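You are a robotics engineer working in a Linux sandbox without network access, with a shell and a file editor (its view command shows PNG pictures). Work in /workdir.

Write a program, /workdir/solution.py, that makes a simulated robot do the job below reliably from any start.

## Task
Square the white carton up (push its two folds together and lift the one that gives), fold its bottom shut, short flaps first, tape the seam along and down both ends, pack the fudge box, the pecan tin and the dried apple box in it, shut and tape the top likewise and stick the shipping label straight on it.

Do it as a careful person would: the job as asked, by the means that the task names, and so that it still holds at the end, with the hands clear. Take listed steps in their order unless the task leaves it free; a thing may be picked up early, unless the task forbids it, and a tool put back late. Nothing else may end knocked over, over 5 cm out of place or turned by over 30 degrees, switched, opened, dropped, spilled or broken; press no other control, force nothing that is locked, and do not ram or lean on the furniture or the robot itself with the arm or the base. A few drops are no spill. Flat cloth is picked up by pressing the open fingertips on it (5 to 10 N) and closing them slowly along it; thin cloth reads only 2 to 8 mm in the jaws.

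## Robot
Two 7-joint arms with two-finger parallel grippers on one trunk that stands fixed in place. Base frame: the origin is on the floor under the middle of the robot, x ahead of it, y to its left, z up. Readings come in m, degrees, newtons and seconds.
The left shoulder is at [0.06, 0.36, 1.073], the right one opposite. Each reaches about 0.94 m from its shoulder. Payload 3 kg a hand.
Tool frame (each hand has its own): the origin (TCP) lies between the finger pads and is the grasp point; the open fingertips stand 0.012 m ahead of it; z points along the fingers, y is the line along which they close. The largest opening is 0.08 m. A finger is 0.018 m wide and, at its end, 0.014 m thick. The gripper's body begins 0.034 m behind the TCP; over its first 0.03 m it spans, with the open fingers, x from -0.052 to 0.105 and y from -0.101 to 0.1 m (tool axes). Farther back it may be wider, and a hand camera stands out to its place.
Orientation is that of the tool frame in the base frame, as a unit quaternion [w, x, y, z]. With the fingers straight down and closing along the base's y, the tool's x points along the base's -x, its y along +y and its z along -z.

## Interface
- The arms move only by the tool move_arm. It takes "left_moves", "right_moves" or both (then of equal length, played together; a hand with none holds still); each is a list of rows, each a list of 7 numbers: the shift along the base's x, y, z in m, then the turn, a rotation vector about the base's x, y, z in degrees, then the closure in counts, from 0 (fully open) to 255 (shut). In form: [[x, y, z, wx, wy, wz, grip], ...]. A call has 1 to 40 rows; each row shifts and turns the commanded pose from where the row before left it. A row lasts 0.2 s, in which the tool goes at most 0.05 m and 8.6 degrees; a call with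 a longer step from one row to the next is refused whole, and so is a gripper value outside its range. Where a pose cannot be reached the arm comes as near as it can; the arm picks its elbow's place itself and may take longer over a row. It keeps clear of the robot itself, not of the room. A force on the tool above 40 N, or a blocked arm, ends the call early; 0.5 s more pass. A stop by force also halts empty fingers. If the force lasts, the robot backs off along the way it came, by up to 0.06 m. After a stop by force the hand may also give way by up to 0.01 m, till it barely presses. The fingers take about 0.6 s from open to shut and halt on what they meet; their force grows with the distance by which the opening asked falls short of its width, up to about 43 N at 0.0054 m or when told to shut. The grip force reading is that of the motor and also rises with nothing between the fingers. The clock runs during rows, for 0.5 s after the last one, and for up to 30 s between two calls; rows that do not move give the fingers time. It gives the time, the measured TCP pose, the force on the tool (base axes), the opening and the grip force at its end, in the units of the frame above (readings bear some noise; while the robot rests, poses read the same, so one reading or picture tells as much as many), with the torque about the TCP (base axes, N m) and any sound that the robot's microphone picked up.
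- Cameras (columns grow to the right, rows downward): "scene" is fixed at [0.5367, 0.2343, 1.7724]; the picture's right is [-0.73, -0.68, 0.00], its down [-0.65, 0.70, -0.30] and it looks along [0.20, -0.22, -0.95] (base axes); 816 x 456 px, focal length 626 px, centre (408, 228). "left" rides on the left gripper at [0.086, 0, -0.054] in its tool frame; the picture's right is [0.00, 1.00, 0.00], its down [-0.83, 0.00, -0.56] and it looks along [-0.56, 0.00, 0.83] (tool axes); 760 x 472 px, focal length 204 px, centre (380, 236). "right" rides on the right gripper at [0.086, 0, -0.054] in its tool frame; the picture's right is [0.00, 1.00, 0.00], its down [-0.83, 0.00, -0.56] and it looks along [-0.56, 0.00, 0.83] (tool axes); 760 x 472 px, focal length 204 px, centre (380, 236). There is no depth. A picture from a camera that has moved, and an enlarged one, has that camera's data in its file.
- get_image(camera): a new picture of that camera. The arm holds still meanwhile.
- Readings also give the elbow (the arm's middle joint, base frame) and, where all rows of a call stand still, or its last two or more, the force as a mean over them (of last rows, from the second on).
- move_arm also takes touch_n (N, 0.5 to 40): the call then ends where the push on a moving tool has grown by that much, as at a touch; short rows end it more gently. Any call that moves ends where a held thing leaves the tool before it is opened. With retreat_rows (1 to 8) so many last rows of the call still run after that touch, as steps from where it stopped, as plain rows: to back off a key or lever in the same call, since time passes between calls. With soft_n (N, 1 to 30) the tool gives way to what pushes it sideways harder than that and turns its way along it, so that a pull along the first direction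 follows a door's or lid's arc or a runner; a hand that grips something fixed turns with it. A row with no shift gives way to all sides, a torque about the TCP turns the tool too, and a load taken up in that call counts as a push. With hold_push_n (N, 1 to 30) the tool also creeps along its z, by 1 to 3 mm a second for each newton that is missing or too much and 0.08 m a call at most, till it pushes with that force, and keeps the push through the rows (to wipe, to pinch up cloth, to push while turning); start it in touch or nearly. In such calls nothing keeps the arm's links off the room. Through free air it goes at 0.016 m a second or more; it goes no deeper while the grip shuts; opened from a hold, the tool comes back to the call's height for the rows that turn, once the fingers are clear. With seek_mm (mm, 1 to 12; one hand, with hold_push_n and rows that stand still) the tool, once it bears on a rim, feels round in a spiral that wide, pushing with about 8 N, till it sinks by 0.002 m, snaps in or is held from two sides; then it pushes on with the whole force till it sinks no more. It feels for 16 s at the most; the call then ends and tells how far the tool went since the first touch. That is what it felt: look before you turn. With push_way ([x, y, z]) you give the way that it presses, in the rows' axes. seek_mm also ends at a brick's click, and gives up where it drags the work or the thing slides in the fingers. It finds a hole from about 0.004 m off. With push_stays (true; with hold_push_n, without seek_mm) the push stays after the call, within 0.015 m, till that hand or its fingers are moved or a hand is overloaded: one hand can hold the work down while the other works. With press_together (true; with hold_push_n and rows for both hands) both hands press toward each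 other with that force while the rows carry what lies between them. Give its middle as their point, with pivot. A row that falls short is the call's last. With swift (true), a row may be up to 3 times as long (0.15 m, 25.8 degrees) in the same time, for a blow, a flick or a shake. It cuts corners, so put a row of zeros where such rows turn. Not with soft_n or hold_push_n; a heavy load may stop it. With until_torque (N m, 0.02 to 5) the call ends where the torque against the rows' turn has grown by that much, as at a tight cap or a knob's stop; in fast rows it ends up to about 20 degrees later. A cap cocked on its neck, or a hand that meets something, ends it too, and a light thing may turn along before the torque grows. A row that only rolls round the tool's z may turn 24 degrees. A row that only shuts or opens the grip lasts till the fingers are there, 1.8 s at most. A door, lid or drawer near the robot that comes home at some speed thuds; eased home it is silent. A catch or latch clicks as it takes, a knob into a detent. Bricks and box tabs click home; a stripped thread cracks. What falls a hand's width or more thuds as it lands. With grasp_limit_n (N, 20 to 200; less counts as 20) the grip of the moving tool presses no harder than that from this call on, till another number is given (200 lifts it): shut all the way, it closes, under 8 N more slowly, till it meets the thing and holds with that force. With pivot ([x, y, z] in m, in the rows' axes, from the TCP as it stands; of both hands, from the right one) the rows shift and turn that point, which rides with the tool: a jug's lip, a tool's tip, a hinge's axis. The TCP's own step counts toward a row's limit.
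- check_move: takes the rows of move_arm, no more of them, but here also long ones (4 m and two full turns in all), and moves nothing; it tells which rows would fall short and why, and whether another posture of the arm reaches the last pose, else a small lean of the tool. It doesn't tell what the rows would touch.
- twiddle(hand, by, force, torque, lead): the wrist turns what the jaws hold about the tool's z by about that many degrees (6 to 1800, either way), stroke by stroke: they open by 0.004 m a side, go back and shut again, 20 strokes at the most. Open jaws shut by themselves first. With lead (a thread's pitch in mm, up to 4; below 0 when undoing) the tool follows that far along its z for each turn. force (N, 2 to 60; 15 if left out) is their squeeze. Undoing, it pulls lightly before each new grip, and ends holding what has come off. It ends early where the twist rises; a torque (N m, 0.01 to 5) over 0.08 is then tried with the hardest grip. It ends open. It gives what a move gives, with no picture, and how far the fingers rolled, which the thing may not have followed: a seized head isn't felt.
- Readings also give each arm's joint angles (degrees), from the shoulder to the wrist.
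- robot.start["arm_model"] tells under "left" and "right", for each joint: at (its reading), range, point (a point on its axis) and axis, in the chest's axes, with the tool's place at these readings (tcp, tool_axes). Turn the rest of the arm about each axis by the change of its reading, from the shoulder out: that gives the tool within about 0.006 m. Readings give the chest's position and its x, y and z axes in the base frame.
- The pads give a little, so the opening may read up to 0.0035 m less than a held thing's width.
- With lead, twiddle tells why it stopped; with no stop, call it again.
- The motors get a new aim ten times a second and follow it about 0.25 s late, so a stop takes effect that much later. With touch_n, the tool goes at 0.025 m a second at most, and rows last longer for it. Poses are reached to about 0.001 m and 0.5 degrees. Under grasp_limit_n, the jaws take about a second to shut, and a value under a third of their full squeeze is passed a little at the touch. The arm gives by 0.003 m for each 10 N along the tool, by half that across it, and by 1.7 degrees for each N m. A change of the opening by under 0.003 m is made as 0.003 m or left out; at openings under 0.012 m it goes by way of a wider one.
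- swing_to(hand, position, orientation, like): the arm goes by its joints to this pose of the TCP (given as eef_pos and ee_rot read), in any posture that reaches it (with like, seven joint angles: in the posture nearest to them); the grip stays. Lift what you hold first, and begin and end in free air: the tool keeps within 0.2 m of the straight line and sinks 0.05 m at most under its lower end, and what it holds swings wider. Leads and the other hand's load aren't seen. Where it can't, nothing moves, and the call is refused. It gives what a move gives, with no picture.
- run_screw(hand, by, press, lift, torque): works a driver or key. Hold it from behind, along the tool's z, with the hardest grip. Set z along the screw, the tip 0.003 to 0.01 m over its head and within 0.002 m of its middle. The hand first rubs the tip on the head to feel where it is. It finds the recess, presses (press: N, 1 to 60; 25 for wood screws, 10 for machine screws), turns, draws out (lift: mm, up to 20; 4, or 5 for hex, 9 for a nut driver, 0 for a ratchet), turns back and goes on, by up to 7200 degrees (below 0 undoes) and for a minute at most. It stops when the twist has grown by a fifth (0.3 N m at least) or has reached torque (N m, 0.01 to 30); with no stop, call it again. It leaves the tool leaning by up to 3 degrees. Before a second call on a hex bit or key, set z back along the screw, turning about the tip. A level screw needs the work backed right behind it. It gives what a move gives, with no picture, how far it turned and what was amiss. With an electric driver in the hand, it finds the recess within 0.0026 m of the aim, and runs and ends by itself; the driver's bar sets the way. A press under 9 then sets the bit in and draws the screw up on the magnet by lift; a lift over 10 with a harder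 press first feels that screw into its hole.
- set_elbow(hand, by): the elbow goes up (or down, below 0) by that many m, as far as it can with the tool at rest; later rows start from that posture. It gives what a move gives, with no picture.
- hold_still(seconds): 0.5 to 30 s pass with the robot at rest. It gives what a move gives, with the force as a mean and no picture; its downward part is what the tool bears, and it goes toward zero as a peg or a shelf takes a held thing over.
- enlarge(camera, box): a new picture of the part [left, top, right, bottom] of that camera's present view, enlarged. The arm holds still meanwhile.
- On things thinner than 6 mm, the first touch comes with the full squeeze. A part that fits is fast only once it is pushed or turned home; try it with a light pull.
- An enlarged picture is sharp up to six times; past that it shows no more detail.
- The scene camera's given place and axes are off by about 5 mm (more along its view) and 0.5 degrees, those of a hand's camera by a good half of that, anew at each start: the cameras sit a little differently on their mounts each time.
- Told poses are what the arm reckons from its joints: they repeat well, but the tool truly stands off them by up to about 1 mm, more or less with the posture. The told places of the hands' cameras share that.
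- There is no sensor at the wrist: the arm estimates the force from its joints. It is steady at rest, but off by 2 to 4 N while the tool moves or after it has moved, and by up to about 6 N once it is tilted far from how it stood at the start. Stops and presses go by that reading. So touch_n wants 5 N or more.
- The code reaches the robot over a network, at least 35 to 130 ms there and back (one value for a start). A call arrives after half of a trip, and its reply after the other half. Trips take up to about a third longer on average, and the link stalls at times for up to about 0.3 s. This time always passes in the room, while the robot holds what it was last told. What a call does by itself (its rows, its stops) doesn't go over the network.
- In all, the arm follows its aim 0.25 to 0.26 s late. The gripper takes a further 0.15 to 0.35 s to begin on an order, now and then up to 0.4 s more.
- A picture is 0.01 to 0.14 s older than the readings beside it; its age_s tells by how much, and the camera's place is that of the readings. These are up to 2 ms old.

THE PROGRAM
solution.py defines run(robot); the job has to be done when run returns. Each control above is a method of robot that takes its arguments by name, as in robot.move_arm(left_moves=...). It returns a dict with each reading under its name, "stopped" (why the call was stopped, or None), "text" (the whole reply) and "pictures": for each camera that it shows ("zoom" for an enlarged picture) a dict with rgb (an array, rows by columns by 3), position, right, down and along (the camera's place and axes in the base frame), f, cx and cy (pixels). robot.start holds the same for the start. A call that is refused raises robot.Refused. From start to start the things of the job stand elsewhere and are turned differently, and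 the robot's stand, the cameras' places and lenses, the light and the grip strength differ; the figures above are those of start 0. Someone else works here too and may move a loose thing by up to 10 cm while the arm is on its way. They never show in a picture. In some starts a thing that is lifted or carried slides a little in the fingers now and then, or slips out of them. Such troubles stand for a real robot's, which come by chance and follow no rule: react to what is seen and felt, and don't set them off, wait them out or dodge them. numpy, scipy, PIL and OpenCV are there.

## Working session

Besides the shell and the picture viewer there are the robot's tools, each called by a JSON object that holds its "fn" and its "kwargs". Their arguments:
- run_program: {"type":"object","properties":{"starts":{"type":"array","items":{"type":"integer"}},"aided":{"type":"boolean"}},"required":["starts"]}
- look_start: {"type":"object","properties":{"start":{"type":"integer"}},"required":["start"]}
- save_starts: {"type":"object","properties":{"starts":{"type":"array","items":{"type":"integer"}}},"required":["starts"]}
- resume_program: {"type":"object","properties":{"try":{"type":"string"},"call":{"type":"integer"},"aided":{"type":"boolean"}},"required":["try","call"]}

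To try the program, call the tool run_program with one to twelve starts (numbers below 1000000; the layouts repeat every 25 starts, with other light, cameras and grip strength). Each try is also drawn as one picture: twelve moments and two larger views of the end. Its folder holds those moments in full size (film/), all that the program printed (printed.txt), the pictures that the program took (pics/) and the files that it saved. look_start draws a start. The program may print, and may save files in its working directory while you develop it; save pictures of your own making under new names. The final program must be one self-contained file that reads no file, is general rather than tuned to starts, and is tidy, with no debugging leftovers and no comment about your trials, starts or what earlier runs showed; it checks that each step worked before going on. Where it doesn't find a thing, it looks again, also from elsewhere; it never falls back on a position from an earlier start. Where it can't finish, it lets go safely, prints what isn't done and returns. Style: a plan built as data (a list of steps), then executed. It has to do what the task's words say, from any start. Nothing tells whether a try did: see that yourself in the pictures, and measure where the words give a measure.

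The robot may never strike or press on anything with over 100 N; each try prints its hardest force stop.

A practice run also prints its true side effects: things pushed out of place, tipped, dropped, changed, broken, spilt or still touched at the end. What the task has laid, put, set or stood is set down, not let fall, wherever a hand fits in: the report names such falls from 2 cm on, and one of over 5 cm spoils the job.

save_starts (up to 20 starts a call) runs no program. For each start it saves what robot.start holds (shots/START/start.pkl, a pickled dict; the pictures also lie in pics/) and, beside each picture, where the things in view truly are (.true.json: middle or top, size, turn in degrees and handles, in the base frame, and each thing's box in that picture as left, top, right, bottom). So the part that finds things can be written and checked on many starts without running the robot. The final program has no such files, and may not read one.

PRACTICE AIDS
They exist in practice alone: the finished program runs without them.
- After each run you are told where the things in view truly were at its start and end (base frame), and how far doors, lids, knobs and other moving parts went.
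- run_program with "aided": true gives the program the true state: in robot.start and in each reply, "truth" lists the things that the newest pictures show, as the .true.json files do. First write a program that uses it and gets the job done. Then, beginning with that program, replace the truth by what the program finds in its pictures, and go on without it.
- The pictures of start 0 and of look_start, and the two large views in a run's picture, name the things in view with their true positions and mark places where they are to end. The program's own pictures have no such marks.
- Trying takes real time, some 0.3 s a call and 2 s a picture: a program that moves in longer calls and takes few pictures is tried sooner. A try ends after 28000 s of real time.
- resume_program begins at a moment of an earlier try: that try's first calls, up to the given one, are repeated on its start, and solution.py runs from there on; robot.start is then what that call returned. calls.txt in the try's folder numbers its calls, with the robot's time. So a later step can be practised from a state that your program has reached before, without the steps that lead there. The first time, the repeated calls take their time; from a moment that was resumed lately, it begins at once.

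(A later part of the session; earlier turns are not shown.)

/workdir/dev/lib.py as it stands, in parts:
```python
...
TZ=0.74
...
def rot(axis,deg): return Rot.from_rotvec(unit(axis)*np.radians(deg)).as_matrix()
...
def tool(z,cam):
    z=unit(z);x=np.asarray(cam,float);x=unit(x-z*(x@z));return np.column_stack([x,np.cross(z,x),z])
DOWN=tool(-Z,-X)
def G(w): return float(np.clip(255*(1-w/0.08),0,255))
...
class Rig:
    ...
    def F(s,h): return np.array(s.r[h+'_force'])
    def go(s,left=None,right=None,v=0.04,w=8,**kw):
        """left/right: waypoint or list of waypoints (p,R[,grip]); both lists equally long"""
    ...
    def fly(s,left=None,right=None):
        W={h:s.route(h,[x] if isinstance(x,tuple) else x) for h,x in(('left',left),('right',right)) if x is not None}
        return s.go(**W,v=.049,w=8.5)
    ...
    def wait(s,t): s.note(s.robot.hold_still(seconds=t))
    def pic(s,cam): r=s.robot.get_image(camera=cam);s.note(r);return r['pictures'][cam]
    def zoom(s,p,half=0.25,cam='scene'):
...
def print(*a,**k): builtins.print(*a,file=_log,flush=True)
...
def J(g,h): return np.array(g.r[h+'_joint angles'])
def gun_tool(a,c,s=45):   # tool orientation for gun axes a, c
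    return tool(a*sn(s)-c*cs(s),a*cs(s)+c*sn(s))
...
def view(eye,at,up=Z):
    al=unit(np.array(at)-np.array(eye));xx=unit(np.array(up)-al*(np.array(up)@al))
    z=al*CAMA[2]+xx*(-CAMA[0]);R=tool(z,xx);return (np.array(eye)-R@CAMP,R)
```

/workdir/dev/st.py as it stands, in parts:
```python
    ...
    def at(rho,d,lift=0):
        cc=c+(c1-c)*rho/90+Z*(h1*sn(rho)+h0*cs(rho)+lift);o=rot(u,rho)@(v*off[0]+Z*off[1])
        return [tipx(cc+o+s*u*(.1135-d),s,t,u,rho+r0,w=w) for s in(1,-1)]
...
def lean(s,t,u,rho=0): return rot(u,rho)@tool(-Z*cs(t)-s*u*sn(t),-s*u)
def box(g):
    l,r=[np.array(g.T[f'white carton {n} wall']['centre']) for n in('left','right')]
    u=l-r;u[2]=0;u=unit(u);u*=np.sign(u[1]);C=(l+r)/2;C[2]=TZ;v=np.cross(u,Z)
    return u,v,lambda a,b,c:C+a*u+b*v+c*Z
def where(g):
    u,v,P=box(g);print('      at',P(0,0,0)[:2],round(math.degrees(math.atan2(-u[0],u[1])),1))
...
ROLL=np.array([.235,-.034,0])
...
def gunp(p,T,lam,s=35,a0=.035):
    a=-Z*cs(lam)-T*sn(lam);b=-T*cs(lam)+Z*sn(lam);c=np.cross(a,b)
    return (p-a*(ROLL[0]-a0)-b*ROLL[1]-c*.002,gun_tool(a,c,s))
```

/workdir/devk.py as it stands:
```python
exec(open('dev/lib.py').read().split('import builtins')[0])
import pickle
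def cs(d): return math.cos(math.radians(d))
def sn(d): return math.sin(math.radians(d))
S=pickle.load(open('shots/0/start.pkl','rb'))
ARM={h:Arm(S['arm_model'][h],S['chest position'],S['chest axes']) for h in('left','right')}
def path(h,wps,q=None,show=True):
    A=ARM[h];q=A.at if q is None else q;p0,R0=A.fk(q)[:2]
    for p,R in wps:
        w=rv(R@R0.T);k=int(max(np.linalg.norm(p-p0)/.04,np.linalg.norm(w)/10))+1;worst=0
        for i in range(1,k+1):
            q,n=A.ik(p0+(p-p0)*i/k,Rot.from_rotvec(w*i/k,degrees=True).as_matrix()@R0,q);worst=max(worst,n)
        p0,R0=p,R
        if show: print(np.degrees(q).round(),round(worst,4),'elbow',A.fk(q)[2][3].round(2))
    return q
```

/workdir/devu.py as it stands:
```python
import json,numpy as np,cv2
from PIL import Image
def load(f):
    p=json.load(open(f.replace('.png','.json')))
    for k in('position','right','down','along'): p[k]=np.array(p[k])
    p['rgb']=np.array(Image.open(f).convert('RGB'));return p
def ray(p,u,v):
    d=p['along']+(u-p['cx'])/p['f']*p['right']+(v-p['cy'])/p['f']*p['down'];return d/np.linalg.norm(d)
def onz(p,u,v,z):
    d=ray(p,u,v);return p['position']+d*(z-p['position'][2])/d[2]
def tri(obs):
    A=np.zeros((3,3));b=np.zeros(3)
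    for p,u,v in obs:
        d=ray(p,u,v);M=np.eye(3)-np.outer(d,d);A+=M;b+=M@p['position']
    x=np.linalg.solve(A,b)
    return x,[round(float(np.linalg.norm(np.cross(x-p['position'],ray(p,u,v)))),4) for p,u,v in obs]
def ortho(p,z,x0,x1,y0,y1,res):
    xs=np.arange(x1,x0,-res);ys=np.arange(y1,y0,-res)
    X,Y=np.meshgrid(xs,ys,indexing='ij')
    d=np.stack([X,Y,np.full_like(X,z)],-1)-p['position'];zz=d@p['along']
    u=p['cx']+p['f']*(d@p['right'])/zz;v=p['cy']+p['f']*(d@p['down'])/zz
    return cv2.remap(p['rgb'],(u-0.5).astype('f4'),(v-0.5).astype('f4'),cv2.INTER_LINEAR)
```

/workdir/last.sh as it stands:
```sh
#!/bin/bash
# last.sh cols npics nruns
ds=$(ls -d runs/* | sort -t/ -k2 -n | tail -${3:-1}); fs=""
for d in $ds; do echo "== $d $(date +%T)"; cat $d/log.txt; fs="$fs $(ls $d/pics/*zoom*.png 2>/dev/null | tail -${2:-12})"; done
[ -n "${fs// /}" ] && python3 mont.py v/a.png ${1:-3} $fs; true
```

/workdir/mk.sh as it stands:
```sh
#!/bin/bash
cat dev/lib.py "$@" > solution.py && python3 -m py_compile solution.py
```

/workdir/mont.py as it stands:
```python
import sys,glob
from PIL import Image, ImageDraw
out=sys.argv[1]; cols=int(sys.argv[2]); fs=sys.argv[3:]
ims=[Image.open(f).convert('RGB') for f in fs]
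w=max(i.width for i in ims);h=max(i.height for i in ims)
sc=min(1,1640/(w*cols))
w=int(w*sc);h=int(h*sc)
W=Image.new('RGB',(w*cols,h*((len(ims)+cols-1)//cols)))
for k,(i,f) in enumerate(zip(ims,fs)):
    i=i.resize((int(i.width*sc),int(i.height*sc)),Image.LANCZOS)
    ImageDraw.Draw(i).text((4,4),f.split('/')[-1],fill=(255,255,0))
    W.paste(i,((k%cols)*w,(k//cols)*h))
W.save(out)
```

View /workdir/v/a.png

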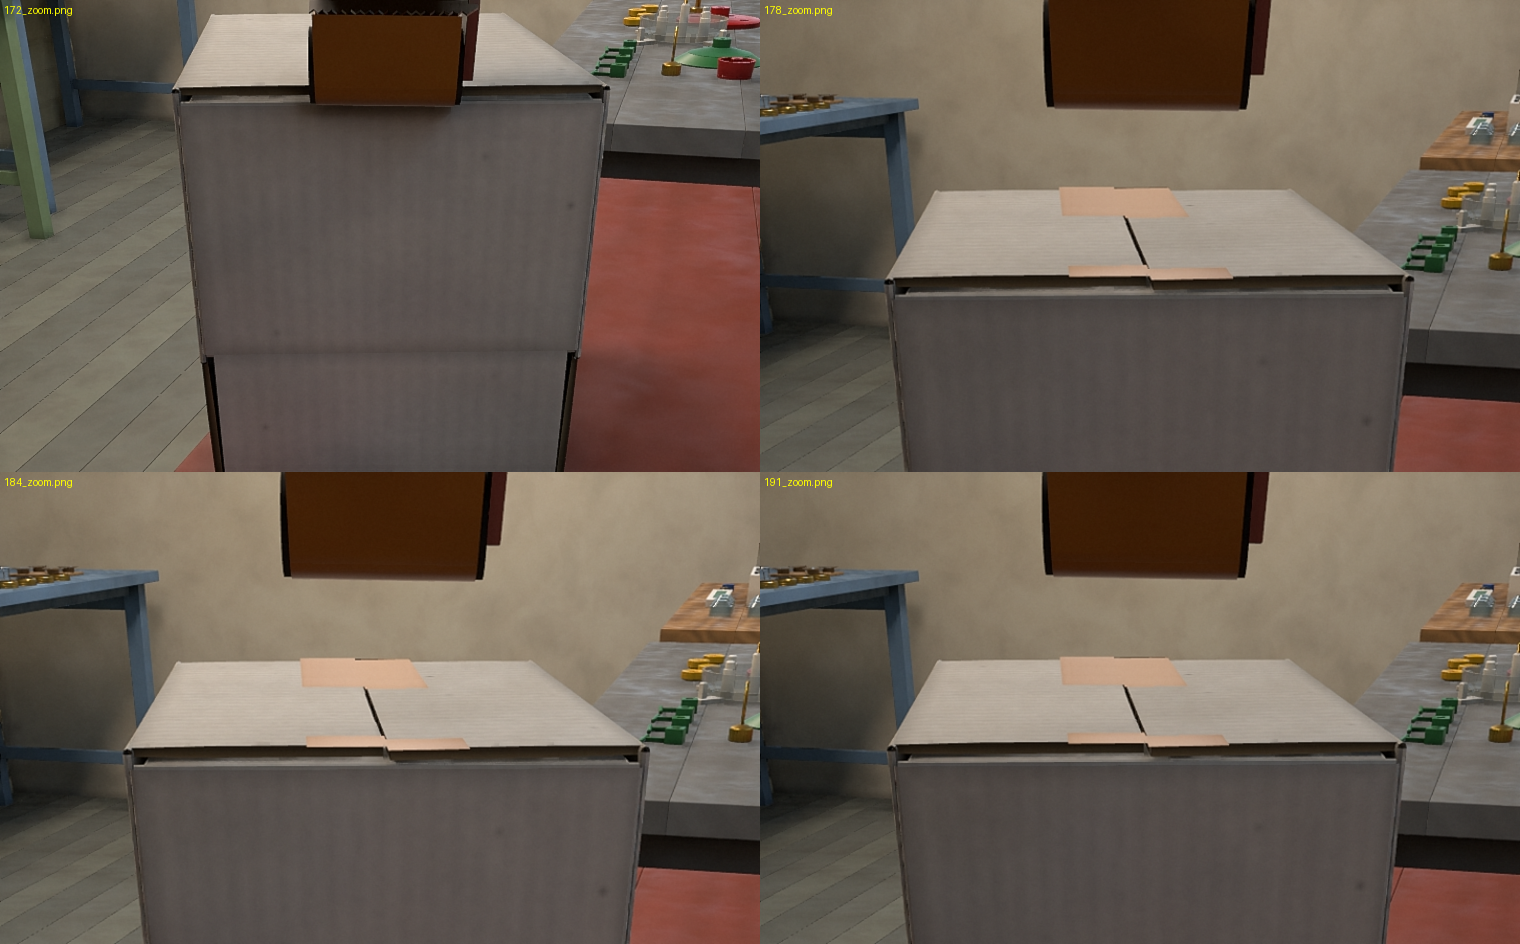

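```bash
cd /workdir
cat > v/geo.py <<'E'
exec(open('devk.py').read())
exec(open('dev/st.py').read())
def hand_boxes(w):
    B=[((-.032,.032),(-.103,.103),(-.11,-.037)),((-.052,-.028),(-.016,.016),(-.083,-.048)),((.072,.112),(-.016,.016),(-.088,-.05)),((.03,.08),(-.006,.006),(-.1,-.07)),((-.044,.044),(-.044,.044),(-.2,-.11)),((-.03,.03),(.04,.09),(-.16,-.115))]
    for s in(1,-1): B+=[((-.009,.009),sorted((s*w/2,s*(w/2+.014))),(-.008,.0115)),((-.01,.01),sorted((s*(w/2+.005),s*(w/2+.025))),(-.04,-.02))]
    return np.array(B,float)
def pts(B,d=.02):
    o=[]
    for b in B:
        g=np.meshgrid(*[np.linspace(l,h,int((h-l)/d)+2) for l,h in b]);o.append(np.stack(g,-1).reshape(-1,3))
    return np.vstack(o)
def dist(P,B):
    c=B.mean(2);h=(B[:,:,1]-B[:,:,0])/2;q=np.abs(P[:,None]-c)-h
    return (np.linalg.norm(np.maximum(q,0),axis=2)+np.minimum(q.max(2),0)).min()
GUN=np.array([((-.0625,.07),(-.011,.011),(-.017,.017)),((.073,.179),(-.026,.08),(-.029,.029)),((.17,.247),(-.046,.0),(-.029,.029))])
H=.176;C=np.array([.675,.15,TZ]);u=Y;v=X;P=lambda a,b,c:C+a*u+b*v+c*Z
CART=np.array([((-.0785,.0785),(-.1135,.1135),(0,H+.0035))])
def gunframe(p,lam):
    a=-Z*cs(lam)-u*sn(lam);b=-u*cs(lam)+Z*sn(lam);Rg=np.column_stack([a,b,np.cross(a,b)]);return p-Rg@ROLL,Rg
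HP=pts(hand_boxes(0));body=pts(hand_boxes(0)[:6]);tips=pts(hand_boxes(0)[6:])
res=[]
for s,a0 in((45,-.005),):
 for psi in(45,60,75,90):
  for t in(50,65,80):
   for roll in(-120,-90,-60,-45,-30,0,30,60,90,120,150,180):
    for tu,tv in((-.085,-.05),(-.06,-.05)):
     R=rot(Z,psi-90)@lean(-1,t,Y)@rot(Z,roll);T=tips@R.T;k=T[:,2].argmin();p=P(tu,tv,H+.0035)-T[k]
     W=HP@R.T+p;dc=dist(body@R.T+p-C,CART);dg=dl=1
     for a,z,lam in((-.1255,-.045,-5),(-.1255,0,-5),(-.11,.015,5),(-.06,.015,15),(0,.015,20)):
        o,Rg=gunframe(P(a,0,H+z),lam);dg=min(dg,dist((W-o)@Rg,GUN))
        pl,Rl=gunp(P(a,0,H+z),u,lam,s,a0);dl=min(dl,dist((W-pl)@Rl,hand_boxes(.022)))
     res.append((min(dc+.005,dg+.005,dl-.04),psi,t,roll,tu,round(dc,3),round(dg,3),round(dl,3)))
for r in sorted(res,reverse=True)[:25]: print(np.round(r,3))
E
python3 - < v/geo.py
```

```text
Traceback (most recent call last):
  File "<stdin>", line 31, in <module>
  File "<string>", line 78, in gunp
NameError: name 'gun_tool' is not defined
```

```bash
cd /workdir; sed -i "1a def gun_tool(a,c,s=45): return tool(a*sn(s)-c*cs(s),a*cs(s)+c*sn(s))" v/geo.py; python3 - < v/geo.py
```

```text
[-0.009 45.    80.    30.    -0.085 -0.008 -0.014  0.049]
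[-0.01  45.    65.    30.    -0.06   0.002 -0.015  0.033]
[-0.01  45.    65.    30.    -0.085  0.015 -0.015  0.03 ]
[  -0.01    45.      80.    -120.      -0.085   -0.01    -0.011    0.03 ]
[-0.015 45.    80.    30.    -0.06  -0.02  -0.017  0.063]
[ -0.016  90.     80.    180.     -0.06   -0.002  -0.021   0.072]
[ -0.016  90.     80.    180.     -0.085   0.021  -0.021   0.077]
[ -0.016  90.     65.    180.     -0.06    0.     -0.021   0.035]
[ -0.016  90.     65.    180.     -0.085   0.023  -0.021   0.045]
[-0.016 60.    80.    30.    -0.085 -0.011 -0.021  0.048]
[-0.016 45.    80.     0.    -0.06   0.001 -0.021  0.04 ]
[  -0.018   45.      80.    -120.      -0.06    -0.023   -0.015    0.04 ]
[-0.018 45.    80.    60.    -0.06  -0.023 -0.019  0.04 ]
[ -0.018  45.     65.    120.     -0.06    0.001  -0.023   0.028]
[-0.018 45.    80.     0.    -0.085  0.013 -0.023  0.022]
[-0.019 60.    80.    30.    -0.06  -0.024 -0.02   0.05 ]
[-0.02  45.    65.     0.    -0.06   0.003 -0.021  0.02 ]
[-0.02  45.    80.    90.    -0.06  -0.019 -0.025  0.043]
[ -0.02   60.     80.    -45.     -0.06   -0.018  -0.025   0.029]
[-0.02  90.    80.    90.    -0.085 -0.008 -0.025  0.033]
[-0.02  60.    80.    90.    -0.06  -0.025 -0.022  0.047]
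[ -0.02   90.     80.    -90.     -0.085  -0.008  -0.02    0.02 ]
[-0.02  75.    80.    60.    -0.085 -0.009 -0.025  0.023]
[ -0.02   45.     80.    120.     -0.085  -0.01   -0.025   0.027]
[ -0.021  60.     80.    180.     -0.085   0.011  -0.026   0.066]
```

```bash
cd /workdir; cat > dev/e1.py <<'E'
def main(robot):
    g=Rig(robot,(255,G(.018)));g.pic('scene');H=.176;u,v,P=box(g)
    gp=lambda a,z,lam:gunp(P(a,0,H+z),u,lam,s=29.5,a0=.027)
    F0=np.array([2.4,2.6,-6.1])
    def sh(t): print(t,(g.F('left')-F0).round(1),g.r['left_wrist_torque'],repr(g.r['text'].split('clock')[0]));where(g)
    g.go(left=[gp(.095,.02,25),gp(.095,.012,25)],v=.005,w=4)
    p,R=g.cmd['right'];g.go(right=[(p+Z*.02,R),(p+Z*.02-u*.1,R)],v=.02)
    g.go(left=[gp(.108,.012,40)],v=.005,w=4);sh('edge')
    g.go(left=[gp(.1105+.012*sn(k),.012*cs(k),40+k*20/90) for k in range(0,91,15)],v=.005,w=4);sh('corner')
    g.go(left=gp(.119,-.045,60),v=.005);sh('wall 45')
    g.go(left=gp(.122,-.045,28),v=.005,w=3);sh('cut')
    g.go(left=[gp(.17,-.045,28),gp(.25,.03,28)],v=.01);sh('away')
    g.fly(left=[(P(.27,-.07,H+.05),gun_tool(X,Z,29.5))]);g.zoom(P(.11,0,H-.04),.13,'left');g.pic('scene');u,v,P=box(g)
    g.fly(left=[gp(.2,.1,30),gp(-.06,.04,80)],right=(P(-.17,0,H+.01),lean(-1,80,u)));print(J(g,'left'))
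    g.go(left=gp(-.06,.022,80),v=.005);g.wait(1);F0=g.F('left');T0=np.array(g.r['left_wrist_torque']);a=-.06
    for z in np.arange(.019,.005,-.0015):
        g.go(left=gp(a,z,80),v=.002);a+=.005;g.go(left=gp(a,z,80),v=.003);g.wait(.6)
        print(round(z,4),round(a,3),(g.F('left')-F0).round(1),(np.array(g.r['left_wrist_torque'])-T0).round(2));g.zoom(P(-.04,0,H+.005),.05,'right')
E
./mk.sh dev/st.py dev/e1.py
```

```text
(no output)
```

{"fn": "resume_program", "kwargs": {"try": "035_start37", "call": 96, "aided": true}}

```text
start 37: the program ran to its end; ended at 232 s after 65 calls; force stops 0; side effects: gift gun is still touched; picture: runs/041_start37/film.png
truly, at the start (base frame, m): fudge box middle [0.677, -0.237, 0.758], turned 3.0 degrees; white carton inside top [0.643, 0.178, 0.818], turned -89.0 degrees; pecan tin middle [0.507, -0.434, 0.771], turned -43.0 degrees; dried apple box middle [0.642, -0.367, 0.76], turned -29.0 degrees; shipping label middle [0.803, -0.216, 0.815], turned -115.0 degrees; white carton left bottom flap middle [0.602, 0.213, 0.748], turned to 0.0 degrees (shut 90.0, open 0.0); white carton left wall middle [0.687, 0.214, 0.748], turned to 2.0 degrees (shut 90.0, open 0.0); white carton front bottom flap middle [0.599, 0.177, 0.742], turned to 0.0 degrees (shut 90.0, open 0.0); white carton left top flap middle [0.772, 0.216, 0.748], turned to 0.0 degrees (shut 90.0, open 0.0); white carton front top flap middle [0.776, 0.18, 0.742], turned to 0.0 degrees (shut 90.0, open 0.0); white carton back bottom flap middle [0.601, 0.027, 0.751], turned to 0.0 degrees (shut 90.0, open 0.0); white carton back wall middle [0.69, 0.029, 0.751], turned to 178.0 degrees (shut 90.0, open 0.0); white carton back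 top flap middle [0.779, 0.031, 0.751], turned to 0.0 degrees (shut 90.0, open 0.0)
truly, at the end (base frame, m): white carton middle [0.6, 0.107, 0.866], turned -88.0 degrees; white carton inside top [0.676, 0.11, 0.911], turned -88.0 degrees; pecan tin middle [0.507, -0.434, 0.771], turned -43.0 degrees; shipping label middle [0.803, -0.216, 0.815], turned -115.0 degrees; white carton right wall middle [0.68, -0.005, 0.866], turned to 87.4 degrees (shut 90.0, open 0.0); blue tape gun middle [0.674, 0.227, 1.001], turned -89.0 degrees; white carton right bottom flap middle [0.68, 0.033, 0.913], turned to 90.0 degrees (shut 90.0, open 0.0); white carton left bottom flap middle [0.673, 0.18, 0.913], turned to 90.0 degrees (shut 90.0, open 0.0); white carton left wall middle [0.673, 0.218, 0.866], turned to 87.4 degrees (shut 90.0, open 0.0); white carton right top flap middle [0.68, -0.005, 0.782], turned to 0.1 degrees (shut 90.0, open 0.0); white carton back bottom flap middle [0.715, 0.104, 0.917], turned to 90.3 degrees (shut 90.0, open 0.0); white carton front bottom flap middle [0.638, 0.108, 0.917], turned to 90.3 degrees (shut 90.0, open 0.0); white carton back wall middle [0.753, 0.105, 0.866], turned to 92.6 degrees (shut 90.0, open 0.0); white carton left top flap middle [0.673, 0.218, 0.782], turned to -0.1 degrees (shut 90.0, open 0.0); white carton back top flap middle [0.753, 0.105, 0.778], turned to 1.1 degrees (shut 90.0, open 0.0); white carton front top flap middle [0.601, 0.107, 0.778], turned to 1.4 degrees (shut 90.0, open 0.0)
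truly, parts that move: white carton left bottom flap turns from 90 (shut) to 0 (open) degrees: 0 at the start, 0 to 90 on the way, 90 at the end; white carton left wall turns from 90 (shut) to 0 (open) degrees: 2 at the start, 2 to 87.4 on the way, 87.4 at the end; white carton front bottom flap turns from 90 (shut) to 0 (open) degrees: 0 at the start, 0 to 90.3 on the way, 90.3 at the end; white carton left top flap turns from 90 (shut) to 0 (open) degrees: 0 at the start, -0.1 to 0 on the way, -0.1 at the end; white carton front top flap turns from 90 (shut) to 0 (open) degrees: 0 at the start, 0 to 1.4 on the way, 1.4 at the end; white carton back bottom flap turns from 90 (shut) to 0 (open) degrees: 0 at the start, 0 to 90.3 on the way, 90.3 at the end; white carton back wall turns from 90 (shut) to 0 (open) degrees: 178 at the start, 92.6 to 178 on the way, 92.6 at the end; white carton back top flap turns from 90 (shut) to 0 (open) degrees: 0 at the start, 0 to 1.2 on the way, 1.1 at the end
```

```bash
cd /workdir; ./last.sh 4 11 1; python3 -c "
from PIL import Image
im=Image.open('v/a.png');im.resize((im.width//2,im.height//2)).save('v/a.png')"
```

```text
== runs/041_start37 16:04:00
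edge [ 0.2 -0.4  4.3] [-0.25, 0.07, -0.75] ''
      at [0.6765 0.118 ] 0.8
corner [ 0.9 -0.4  1.4] [0.1, 0.07, -0.72] ''
      at [0.677 0.114] 1.0
wall 45 [0.7 0.  2.1] [0.0, 0.16, -0.89] ''
      at [0.6765 0.111 ] 1.3
cut [0.3 0.1 1.8] [-0.11, 0.2, -0.73] ''
      at [0.6765 0.1065] 1.8
away [ 1.5 -1.3  1.2] [-0.03, 0.15, -0.76] ''
      at [0.6765 0.1065] 1.8
[ 46.6   8.9 -40.6 134.8 152.4  51.4 -77.4]
0.019 -0.055 [ 0.3  0.  -0.9] [-0.01 -0.13 -0.19]
0.0175 -0.05 [ 0.9 -0.6  0. ] [ 0.05  0.02 -0.12]
0.016 -0.045 [ 1.3 -0.8 -0.5] [-0.03 -0.25  0.06]
0.0145 -0.04 [ 1.9 -1.7 -0.7] [ 0.02 -0.1   0.03]
0.013 -0.035 [ 2.  -1.9  0.1] [-0.01 -0.04 -0.11]
0.0115 -0.03 [ 2.3 -0.7  2.2] [-0.35 -0.02 -0.12]
0.01 -0.025 [1.9 0.2 5.1] [-0.9  -0.03 -0.11]
0.0085 -0.02 [ 1.2 -1.6  7.2] [-1.02  0.11 -0.03]
0.007 -0.015 [ 2.  -1.6  7.3] [-1.15 -0.08  0.12]
0.0055 -0.01 [ 2.1 -0.8  7.4] [-1.08  0.02  0.01]
```

View /workdir/v/a.png

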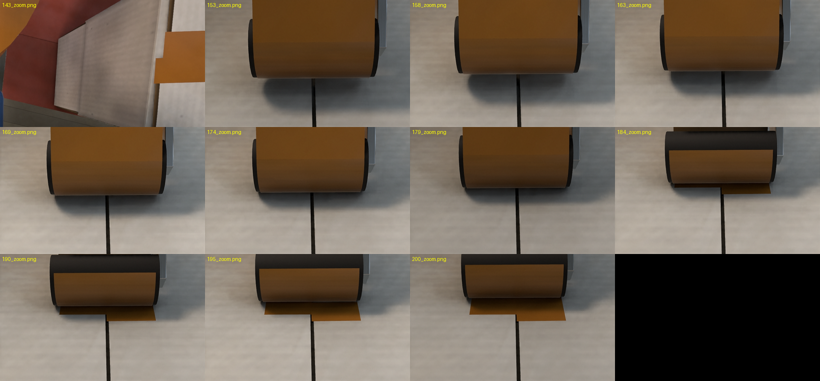

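```bash
cd /workdir
python3 - < lay.py; python3 -c "
from PIL import Image
im=Image.open('/workdir/v/a.png');print(im.size)"
```

```text
(1640, 1806)
```

View /workdir/v/a.png

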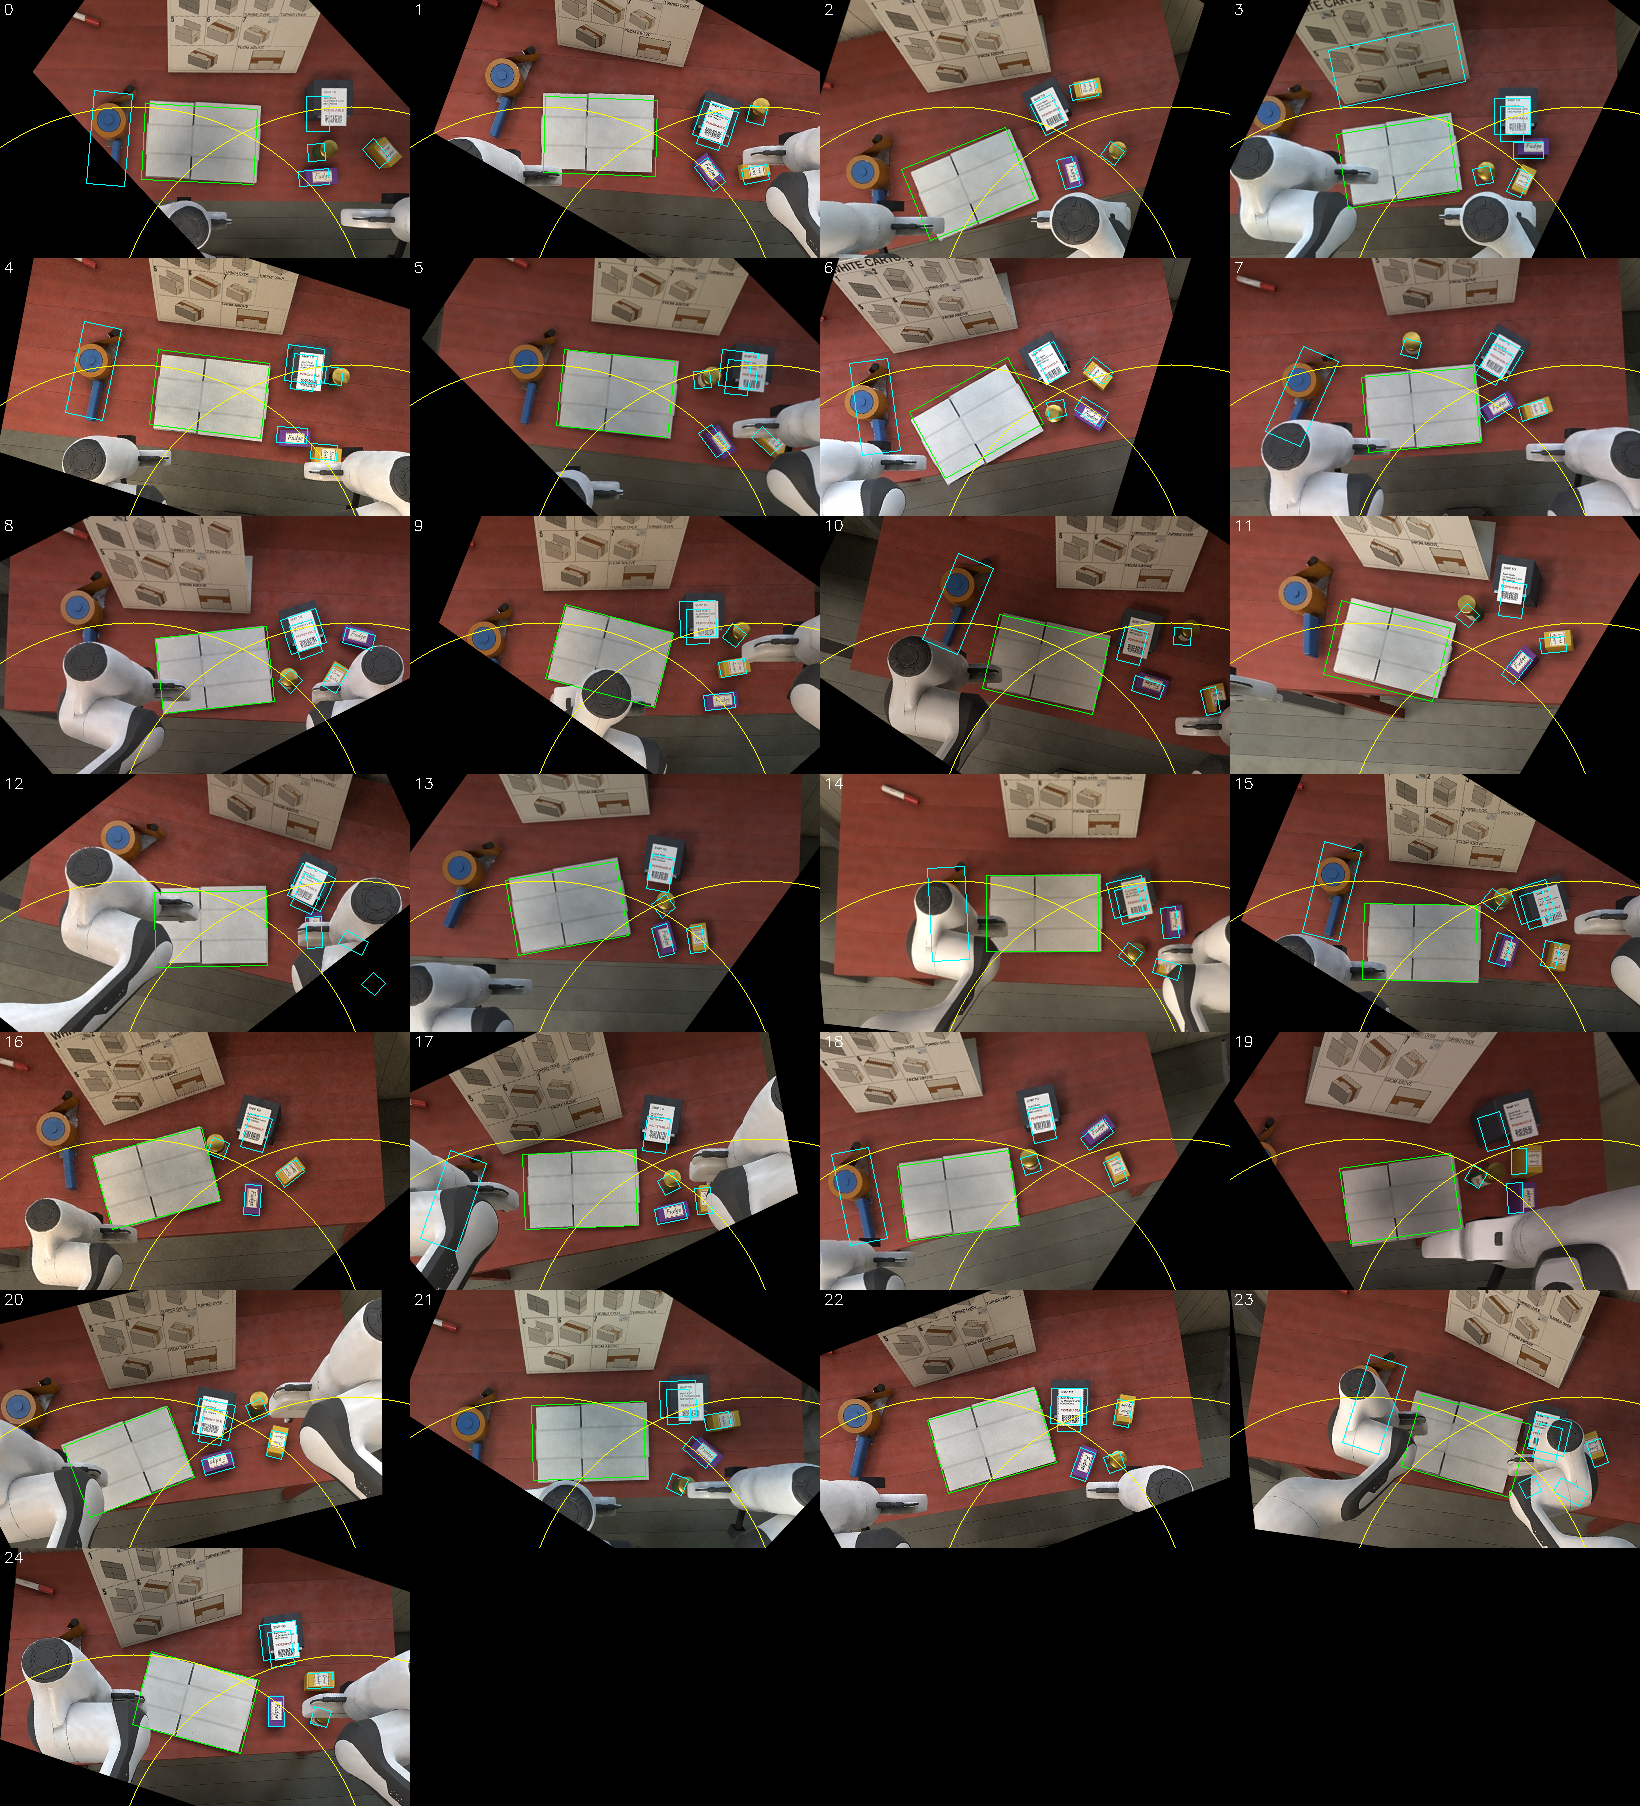

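```bash
cd /workdir
cat > dev/e1.py <<'E'
def main(robot):
    g=Rig(robot);t=g.T['shipping label'];c=np.array(t['centre']);d=rot(Z,t['yaw']+90)@X;s=np.cross(Z,d);E=c-d*.057;print(t,E)
    g.fly(left=(np.array([.5,.45,1.1]),DOWN),right=[view(E-s*.2-d*.03+Z*.1,E)]);print(J(g,'right'));g.zoom(E+d*.02,.1,'right')
    g.fly(right=[view(E-d*.16-s*.05+Z*.07,E)]);print(J(g,'right'));g.zoom(E+d*.02,.1,'right');print([x for x in g.T.values() if 'feeder' in x['name']])
    p=40;R=tool(d*cs(p)-Z*sn(p),s)
    w=.03;at=lambda a,z,w:(E+d*a+Z*z,R,G(w))
    g.fly(right=[at(-.08,.09,w),at(-.04,.004,w)],left=view(E+s*.2-d*.05+Z*.1,E));print(J(g,'right'),J(g,'left'));g.zoom(E,.08,'left')
    g.go(right=at(.006,.004,w),v=.005);g.zoom(E,.08,'left');print(g.F('right'))
    g.go(right=at(.006,0,0),v=.001);g.wait(1);g.zoom(E,.08,'left');print(g.F('right'),g.r['right_gripper_width'],g.T['shipping label'])
    for a,z in((-.02,.002),(-.06,.01),(-.12,.04)):
        g.go(right=at(a,z,0),v=.004);g.zoom(E+d*(a+.03),.12,'left');print(a,g.F('right'),g.T['shipping label'],g.r['text'].split('clock')[0])
    g.go(right=at(-.12,.04,.04));g.wait(2);g.zoom(E+d*(-.09),.12,'left');print(g.T['shipping label'])
E
./mk.sh dev/st.py dev/e1.py
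```

```text
(no output)
```

{"fn": "run_program", "kwargs": {"starts": [2], "aided": true}}

```text
start 2: the program ran to its end; ended at 36 s after 29 calls; force stops 3, the hardest at 53 N; side effects: none; picture: runs/042_start2/film.png
truly, at the start (base frame, m): fudge box middle [0.629, -0.02, 0.758], turned -164.0 degrees; white carton inside top [0.524, 0.365, 0.818], turned -68.0 degrees; pecan tin middle [0.693, -0.165, 0.771], turned 56.0 degrees; dried apple box middle [0.901, -0.071, 0.76], turned 11.0 degrees; shipping label middle [0.82, 0.047, 0.815], turned -64.0 degrees; white carton left bottom flap middle [0.473, 0.383, 0.748], turned to 0.0 degrees (shut 90.0, open 0.0); white carton front bottom flap middle [0.483, 0.349, 0.742], turned to 0.0 degrees (shut 90.0, open 0.0); white carton left wall middle [0.552, 0.415, 0.748], turned to 2.0 degrees (shut 90.0, open 0.0); white carton back bottom flap middle [0.539, 0.21, 0.751], turned to 0.0 degrees (shut 90.0, open 0.0); white carton back wall middle [0.621, 0.243, 0.751], turned to 178.0 degrees (shut 90.0, open 0.0); white carton right bottom flap middle [0.556, 0.179, 0.744], turned to -0.0 degrees (shut 90.0, open 0.0); white carton left top flap middle [0.63, 0.447, 0.748], turned to 0.0 degrees (shut 90.0, open 0.0); white carton front top flap middle [0.647, 0.416, 0.742], turned to 0.0 degrees (shut 90.0, open 0.0); white carton back top flap middle [0.704, 0.277, 0.751], turned to 0.0 degrees (shut 90.0, open 0.0)
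truly, at the end (base frame, m): fudge box middle [0.609, -0.029, 0.758], turned -164.0 degrees; pecan tin middle [0.618, -0.106, 0.771], turned 24.0 degrees; dried apple box middle [0.901, -0.071, 0.76], turned 11.0 degrees; shipping label middle [0.822, 0.047, 0.815], turned -64.0 degrees; white carton right top flap middle [0.713, 0.243, 0.744], turned to -0.0 degrees (shut 90.0, open 0.0); white carton back wall middle [0.621, 0.243, 0.751], turned to 178.0 degrees (shut 90.0, open 0.0); white carton back top flap middle [0.704, 0.277, 0.751], turned to 0.0 degrees (shut 90.0, open 0.0); white carton back bottom flap middle [0.539, 0.21, 0.751], turned to 0.0 degrees (shut 90.0, open 0.0); label feeder middle [0.845, 0.059, 0.777], turned -64.0 degrees; white carton front top flap middle [0.647, 0.416, 0.742], turned to 0.0 degrees (shut 90.0, open 0.0); white carton front bottom flap middle [0.483, 0.349, 0.742], turned to 0.0 degrees (shut 90.0, open 0.0); white carton left wall middle [0.552, 0.415, 0.748], turned to 2.0 degrees (shut 90.0, open 0.0); white carton left top flap middle [0.63, 0.447, 0.748], turned to 0.0 degrees (shut 90.0, open 0.0); white carton left bottom flap middle [0.473, 0.383, 0.748], turned to 0.0 degrees (shut 90.0, open 0.0); leaflet middle [1.034, 0.274, 0.873], turned -81.0 degrees
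truly, parts that move: white carton left bottom flap turns from 90 (shut) to 0 (open) degrees: 0 at the start, 0 to 0 on the way, 0 at the end; white carton front bottom flap turns from 90 (shut) to 0 (open) degrees: 0 at the start, 0 to 0 on the way, 0 at the end; white carton left wall turns from 90 (shut) to 0 (open) degrees: 2 at the start, 2 to 2 on the way, 2 at the end; white carton back bottom flap turns from 90 (shut) to 0 (open) degrees: 0 at the start, 0 to 0 on the way, 0 at the end; white carton back wall turns from 90 (shut) to 0 (open) degrees: 178 at the start, 178 to 178 on the way, 178 at the end; white carton right bottom flap turns from 90 (shut) to 0 (open) degrees: -0 at the start, -0 to -0 on the way, -0 at the end; white carton left top flap turns from 90 (shut) to 0 (open) degrees: 0 at the start, 0 to 0 on the way, 0 at the end; white carton front top flap turns from 90 (shut) to 0 (open) degrees: 0 at the start, 0 to 0 on the way, 0 at the end
```

```bash
cd /workdir; ./last.sh 3 9 1; python3 -c "
from PIL import Image
im=Image.open('v/a.png');print(im.size);im.resize((im.width*2//3,im.height*2//3)).save('v/a.png')"
```

```text
== runs/042_start2 16:31:16
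{'name': 'shipping label', 'centre': [0.82, 0.047, 0.815], 'size': [0.076, 0.114, 0.0], 'yaw': -64.0, 'tilt': 0, 'foot_top_z': [0.814, 0.816]} [0.7688 0.022  0.815 ]
  route doubtful right [ 0.8099 -0.1086  0.8373] 0.108 [-14.  90.  45.  40.  42.  92.  62.]
  off right [-0.0368  0.0045  0.0218] [ -7.9012 -10.9739  -0.305 ] [-0.1 88.3 11.5 27.9 69.5 99.2 55.5] ''
[-0.1 88.3 11.5 27.9 69.5 99.2 55.5]
  STOP: stopped in row 8 (right hand): the force on the tool passed its limit at 53 N (the readings are from after the stop); the commanded pose is now the measured one
[ -8.3  53.9  24.8  99.8 114.6  59.7  14.6]
[{'name': 'label feeder', 'centre': [0.844, 0.058, 0.777], 'size': [0.12, 0.118, 0.075], 'yaw': -64.0, 'tilt': 0, 'foot_top_z': [0.74, 0.815]}]
[ 39.3  54.3  -8.2  76.4 143.6  -0.1 -44.3] [  0.8  45.9   8.2 117.5 135.8  82.2   7.4]
  STOP: stopped in row 3 (right hand): the force on the tool passed its limit at 40 N (the readings are from after the stop); the commanded pose is now the measured one
[-0.5  1.4  1.6]
  STOP: stopped in row 40 (right hand): the force on the tool passed its limit at 48 N (the readings are from after the stop); the commanded pose is now the measured one
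[-1.4 -1.9  4.4] 0.0 {'name': 'shipping label', 'centre': [0.822, 0.047, 0.815], 'size': [0.076, 0.114, 0.0], 'yaw': -64.0, 'tilt': 0, 'foot_top_z': [0.814, 0.816]}
-0.02 [ 8.2 -0.3 12.4] {'name': 'shipping label', 'centre': [0.822, 0.047, 0.815], 'size': [0.076, 0.114, 0.0], 'yaw': -64.0, 'tilt': 0, 'foot_top_z': [0.814, 0.816]} 
-0.06 [ 2.2 -0.3  0.1] {'name': 'shipping label', 'centre': [0.822, 0.047, 0.815], 'size': [0.076, 0.114, 0.0], 'yaw': -64.0, 'tilt': 0, 'foot_top_z': [0.814, 0.816]} 
-0.12 [ 2.2  0.1 -1.1] {'name': 'shipping label', 'centre': [0.822, 0.047, 0.815], 'size': [0.076, 0.114, 0.0], 'yaw': -64.0, 'tilt': 0, 'foot_top_z': [0.814, 0.816]} 
{'name': 'shipping label', 'centre': [0.822, 0.047, 0.815], 'size': [0.076, 0.114, 0.0], 'yaw': -64.0, 'tilt': 0, 'foot_top_z': [0.814, 0.816]}
(1638, 1017)
```

View /workdir/v/a.png

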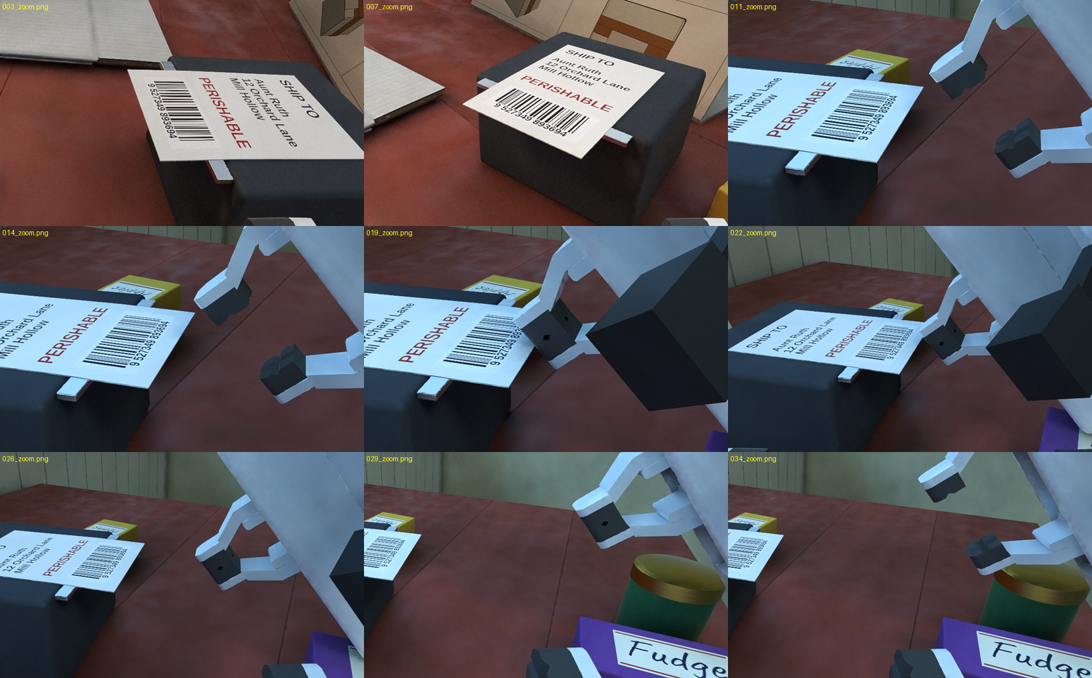

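```bash
cd /workdir; cat > dev/e1.py <<'E'
def main(robot):
    g=Rig(robot);t=g.T['shipping label'];c=np.array(t['centre']);d=rot(Z,t['yaw']+90)@X;s=np.cross(Z,d);E=c-d*.057;print(t,E)
    p=42;R=tool(d*cs(p)-Z*sn(p),-s)
    w=.024;at=lambda a,z,w:(E+d*a+Z*z,R,G(w))
    g.fly(right=[at(-.03,.15,w),at(-.025,.006,w)],left=view(E+s*.2-d*.07+Z*.1,E));print(J(g,'right'),J(g,'left'));g.zoom(E,.08,'left')
    g.go(right=at(.004,.006,w),v=.005);g.zoom(E,.08,'left');print(g.F('right'))
    g.go(right=at(.004,.004,0),v=.001);g.wait(1);g.zoom(E,.08,'left');print(g.F('right'),g.r['right_gripper_width'],g.T['shipping label'])
    for a,z in((-.01,.02),(-.04,.05),(-.08,.09),(-.1,.12)):
        g.go(right=at(a,z,0),v=.004);g.zoom(E+d*(a+.04)+Z*z*.6,.12,'left');print(a,g.F('right'),g.T['shipping label'],g.r['text'].split('clock')[0])
    g.go(right=at(-.1,.12,.04));g.wait(2);g.zoom(E+d*(-.06)+Z*.07,.12,'left');print(g.T['shipping label'])
E
./mk.sh dev/st.py dev/e1.py
```

```text
(no output)
```

{"fn": "run_program", "kwargs": {"starts": [4], "aided": true}}

```text
start 4: the program ran to its end; ended at 24 s after 26 calls; force stops 0; side effects: gift label is still touched; picture: runs/043_start4/film.png
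truly, at the start (base frame, m): fudge box middle [0.615, -0.163, 0.758], turned -93.0 degrees; white carton inside top [0.717, 0.188, 0.818], turned -97.0 degrees; pecan tin middle [0.81, -0.303, 0.771], turned -7.0 degrees; dried apple box middle [0.56, -0.269, 0.76], turned 176.0 degrees; shipping label middle [0.822, -0.202, 0.815], turned -97.0 degrees; white carton left bottom flap middle [0.681, 0.227, 0.748], turned to 0.0 degrees (shut 90.0, open 0.0); white carton front bottom flap middle [0.673, 0.193, 0.742], turned to 0.0 degrees (shut 90.0, open 0.0); white carton left wall middle [0.766, 0.218, 0.748], turned to 2.0 degrees (shut 90.0, open 0.0); white carton back bottom flap middle [0.656, 0.044, 0.751], turned to 0.0 degrees (shut 90.0, open 0.0); white carton right bottom flap middle [0.656, 0.009, 0.744], turned to -0.0 degrees (shut 90.0, open 0.0); white carton left top flap middle [0.85, 0.208, 0.748], turned to 0.0 degrees (shut 90.0, open 0.0); white carton back wall middle [0.744, 0.034, 0.751], turned to 178.0 degrees (shut 90.0, open 0.0); white carton front top flap middle [0.85, 0.172, 0.742], turned to 0.0 degrees (shut 90.0, open 0.0); label feeder middle [0.848, -0.205, 0.777], turned -97.0 degrees; white carton right wall middle [0.74, -0.001, 0.744], turned to 2.0 degrees (shut 90.0, open 0.0); blue tape gun middle [0.826, 0.491, 0.769], turned -12.0 degrees
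truly, at the end (base frame, m): fudge box middle [0.615, -0.163, 0.758], turned -93.0 degrees; pecan tin middle [0.81, -0.303, 0.771], turned -7.0 degrees; dried apple box middle [0.56, -0.269, 0.76], turned 176.0 degrees; shipping label middle [0.674, -0.17, 0.863], turned -52.0 degrees; white carton back wall middle [0.744, 0.034, 0.751], turned to 178.0 degrees (shut 90.0, open 0.0); white carton right bottom flap middle [0.656, 0.009, 0.744], turned to -0.0 degrees (shut 90.0, open 0.0); white carton back top flap middle [0.832, 0.024, 0.751], turned to 0.0 degrees (shut 90.0, open 0.0); white carton back bottom flap middle [0.656, 0.044, 0.751], turned to 0.0 degrees (shut 90.0, open 0.0); label feeder middle [0.848, -0.205, 0.777], turned -97.0 degrees; white carton front top flap middle [0.85, 0.172, 0.742], turned to 0.0 degrees (shut 90.0, open 0.0); white carton front bottom flap middle [0.673, 0.193, 0.742], turned to 0.0 degrees (shut 90.0, open 0.0); white carton left wall middle [0.766, 0.218, 0.748], turned to 2.0 degrees (shut 90.0, open 0.0); white carton left top flap middle [0.85, 0.208, 0.748], turned to 0.0 degrees (shut 90.0, open 0.0); white carton left bottom flap middle [0.681, 0.227, 0.748], turned to 0.0 degrees (shut 90.0, open 0.0); leaflet middle [1.084, 0.069, 0.873], turned -97.0 degrees
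truly, parts that move: white carton left bottom flap turns from 90 (shut) to 0 (open) degrees: 0 at the start, 0 to 0 on the way, 0 at the end; white carton front bottom flap turns from 90 (shut) to 0 (open) degrees: 0 at the start, 0 to 0 on the way, 0 at the end; white carton left wall turns from 90 (shut) to 0 (open) degrees: 2 at the start, 2 to 2 on the way, 2 at the end; white carton back bottom flap turns from 90 (shut) to 0 (open) degrees: 0 at the start, 0 to 0 on the way, 0 at the end; white carton right bottom flap turns from 90 (shut) to 0 (open) degrees: -0 at the start, -0 to -0 on the way, -0 at the end; white carton left top flap turns from 90 (shut) to 0 (open) degrees: 0 at the start, 0 to 0 on the way, 0 at the end; white carton back wall turns from 90 (shut) to 0 (open) degrees: 178 at the start, 178 to 178 on the way, 178 at the end; white carton front top flap turns from 90 (shut) to 0 (open) degrees: 0 at the start, 0 to 0 on the way, 0 at the end
```

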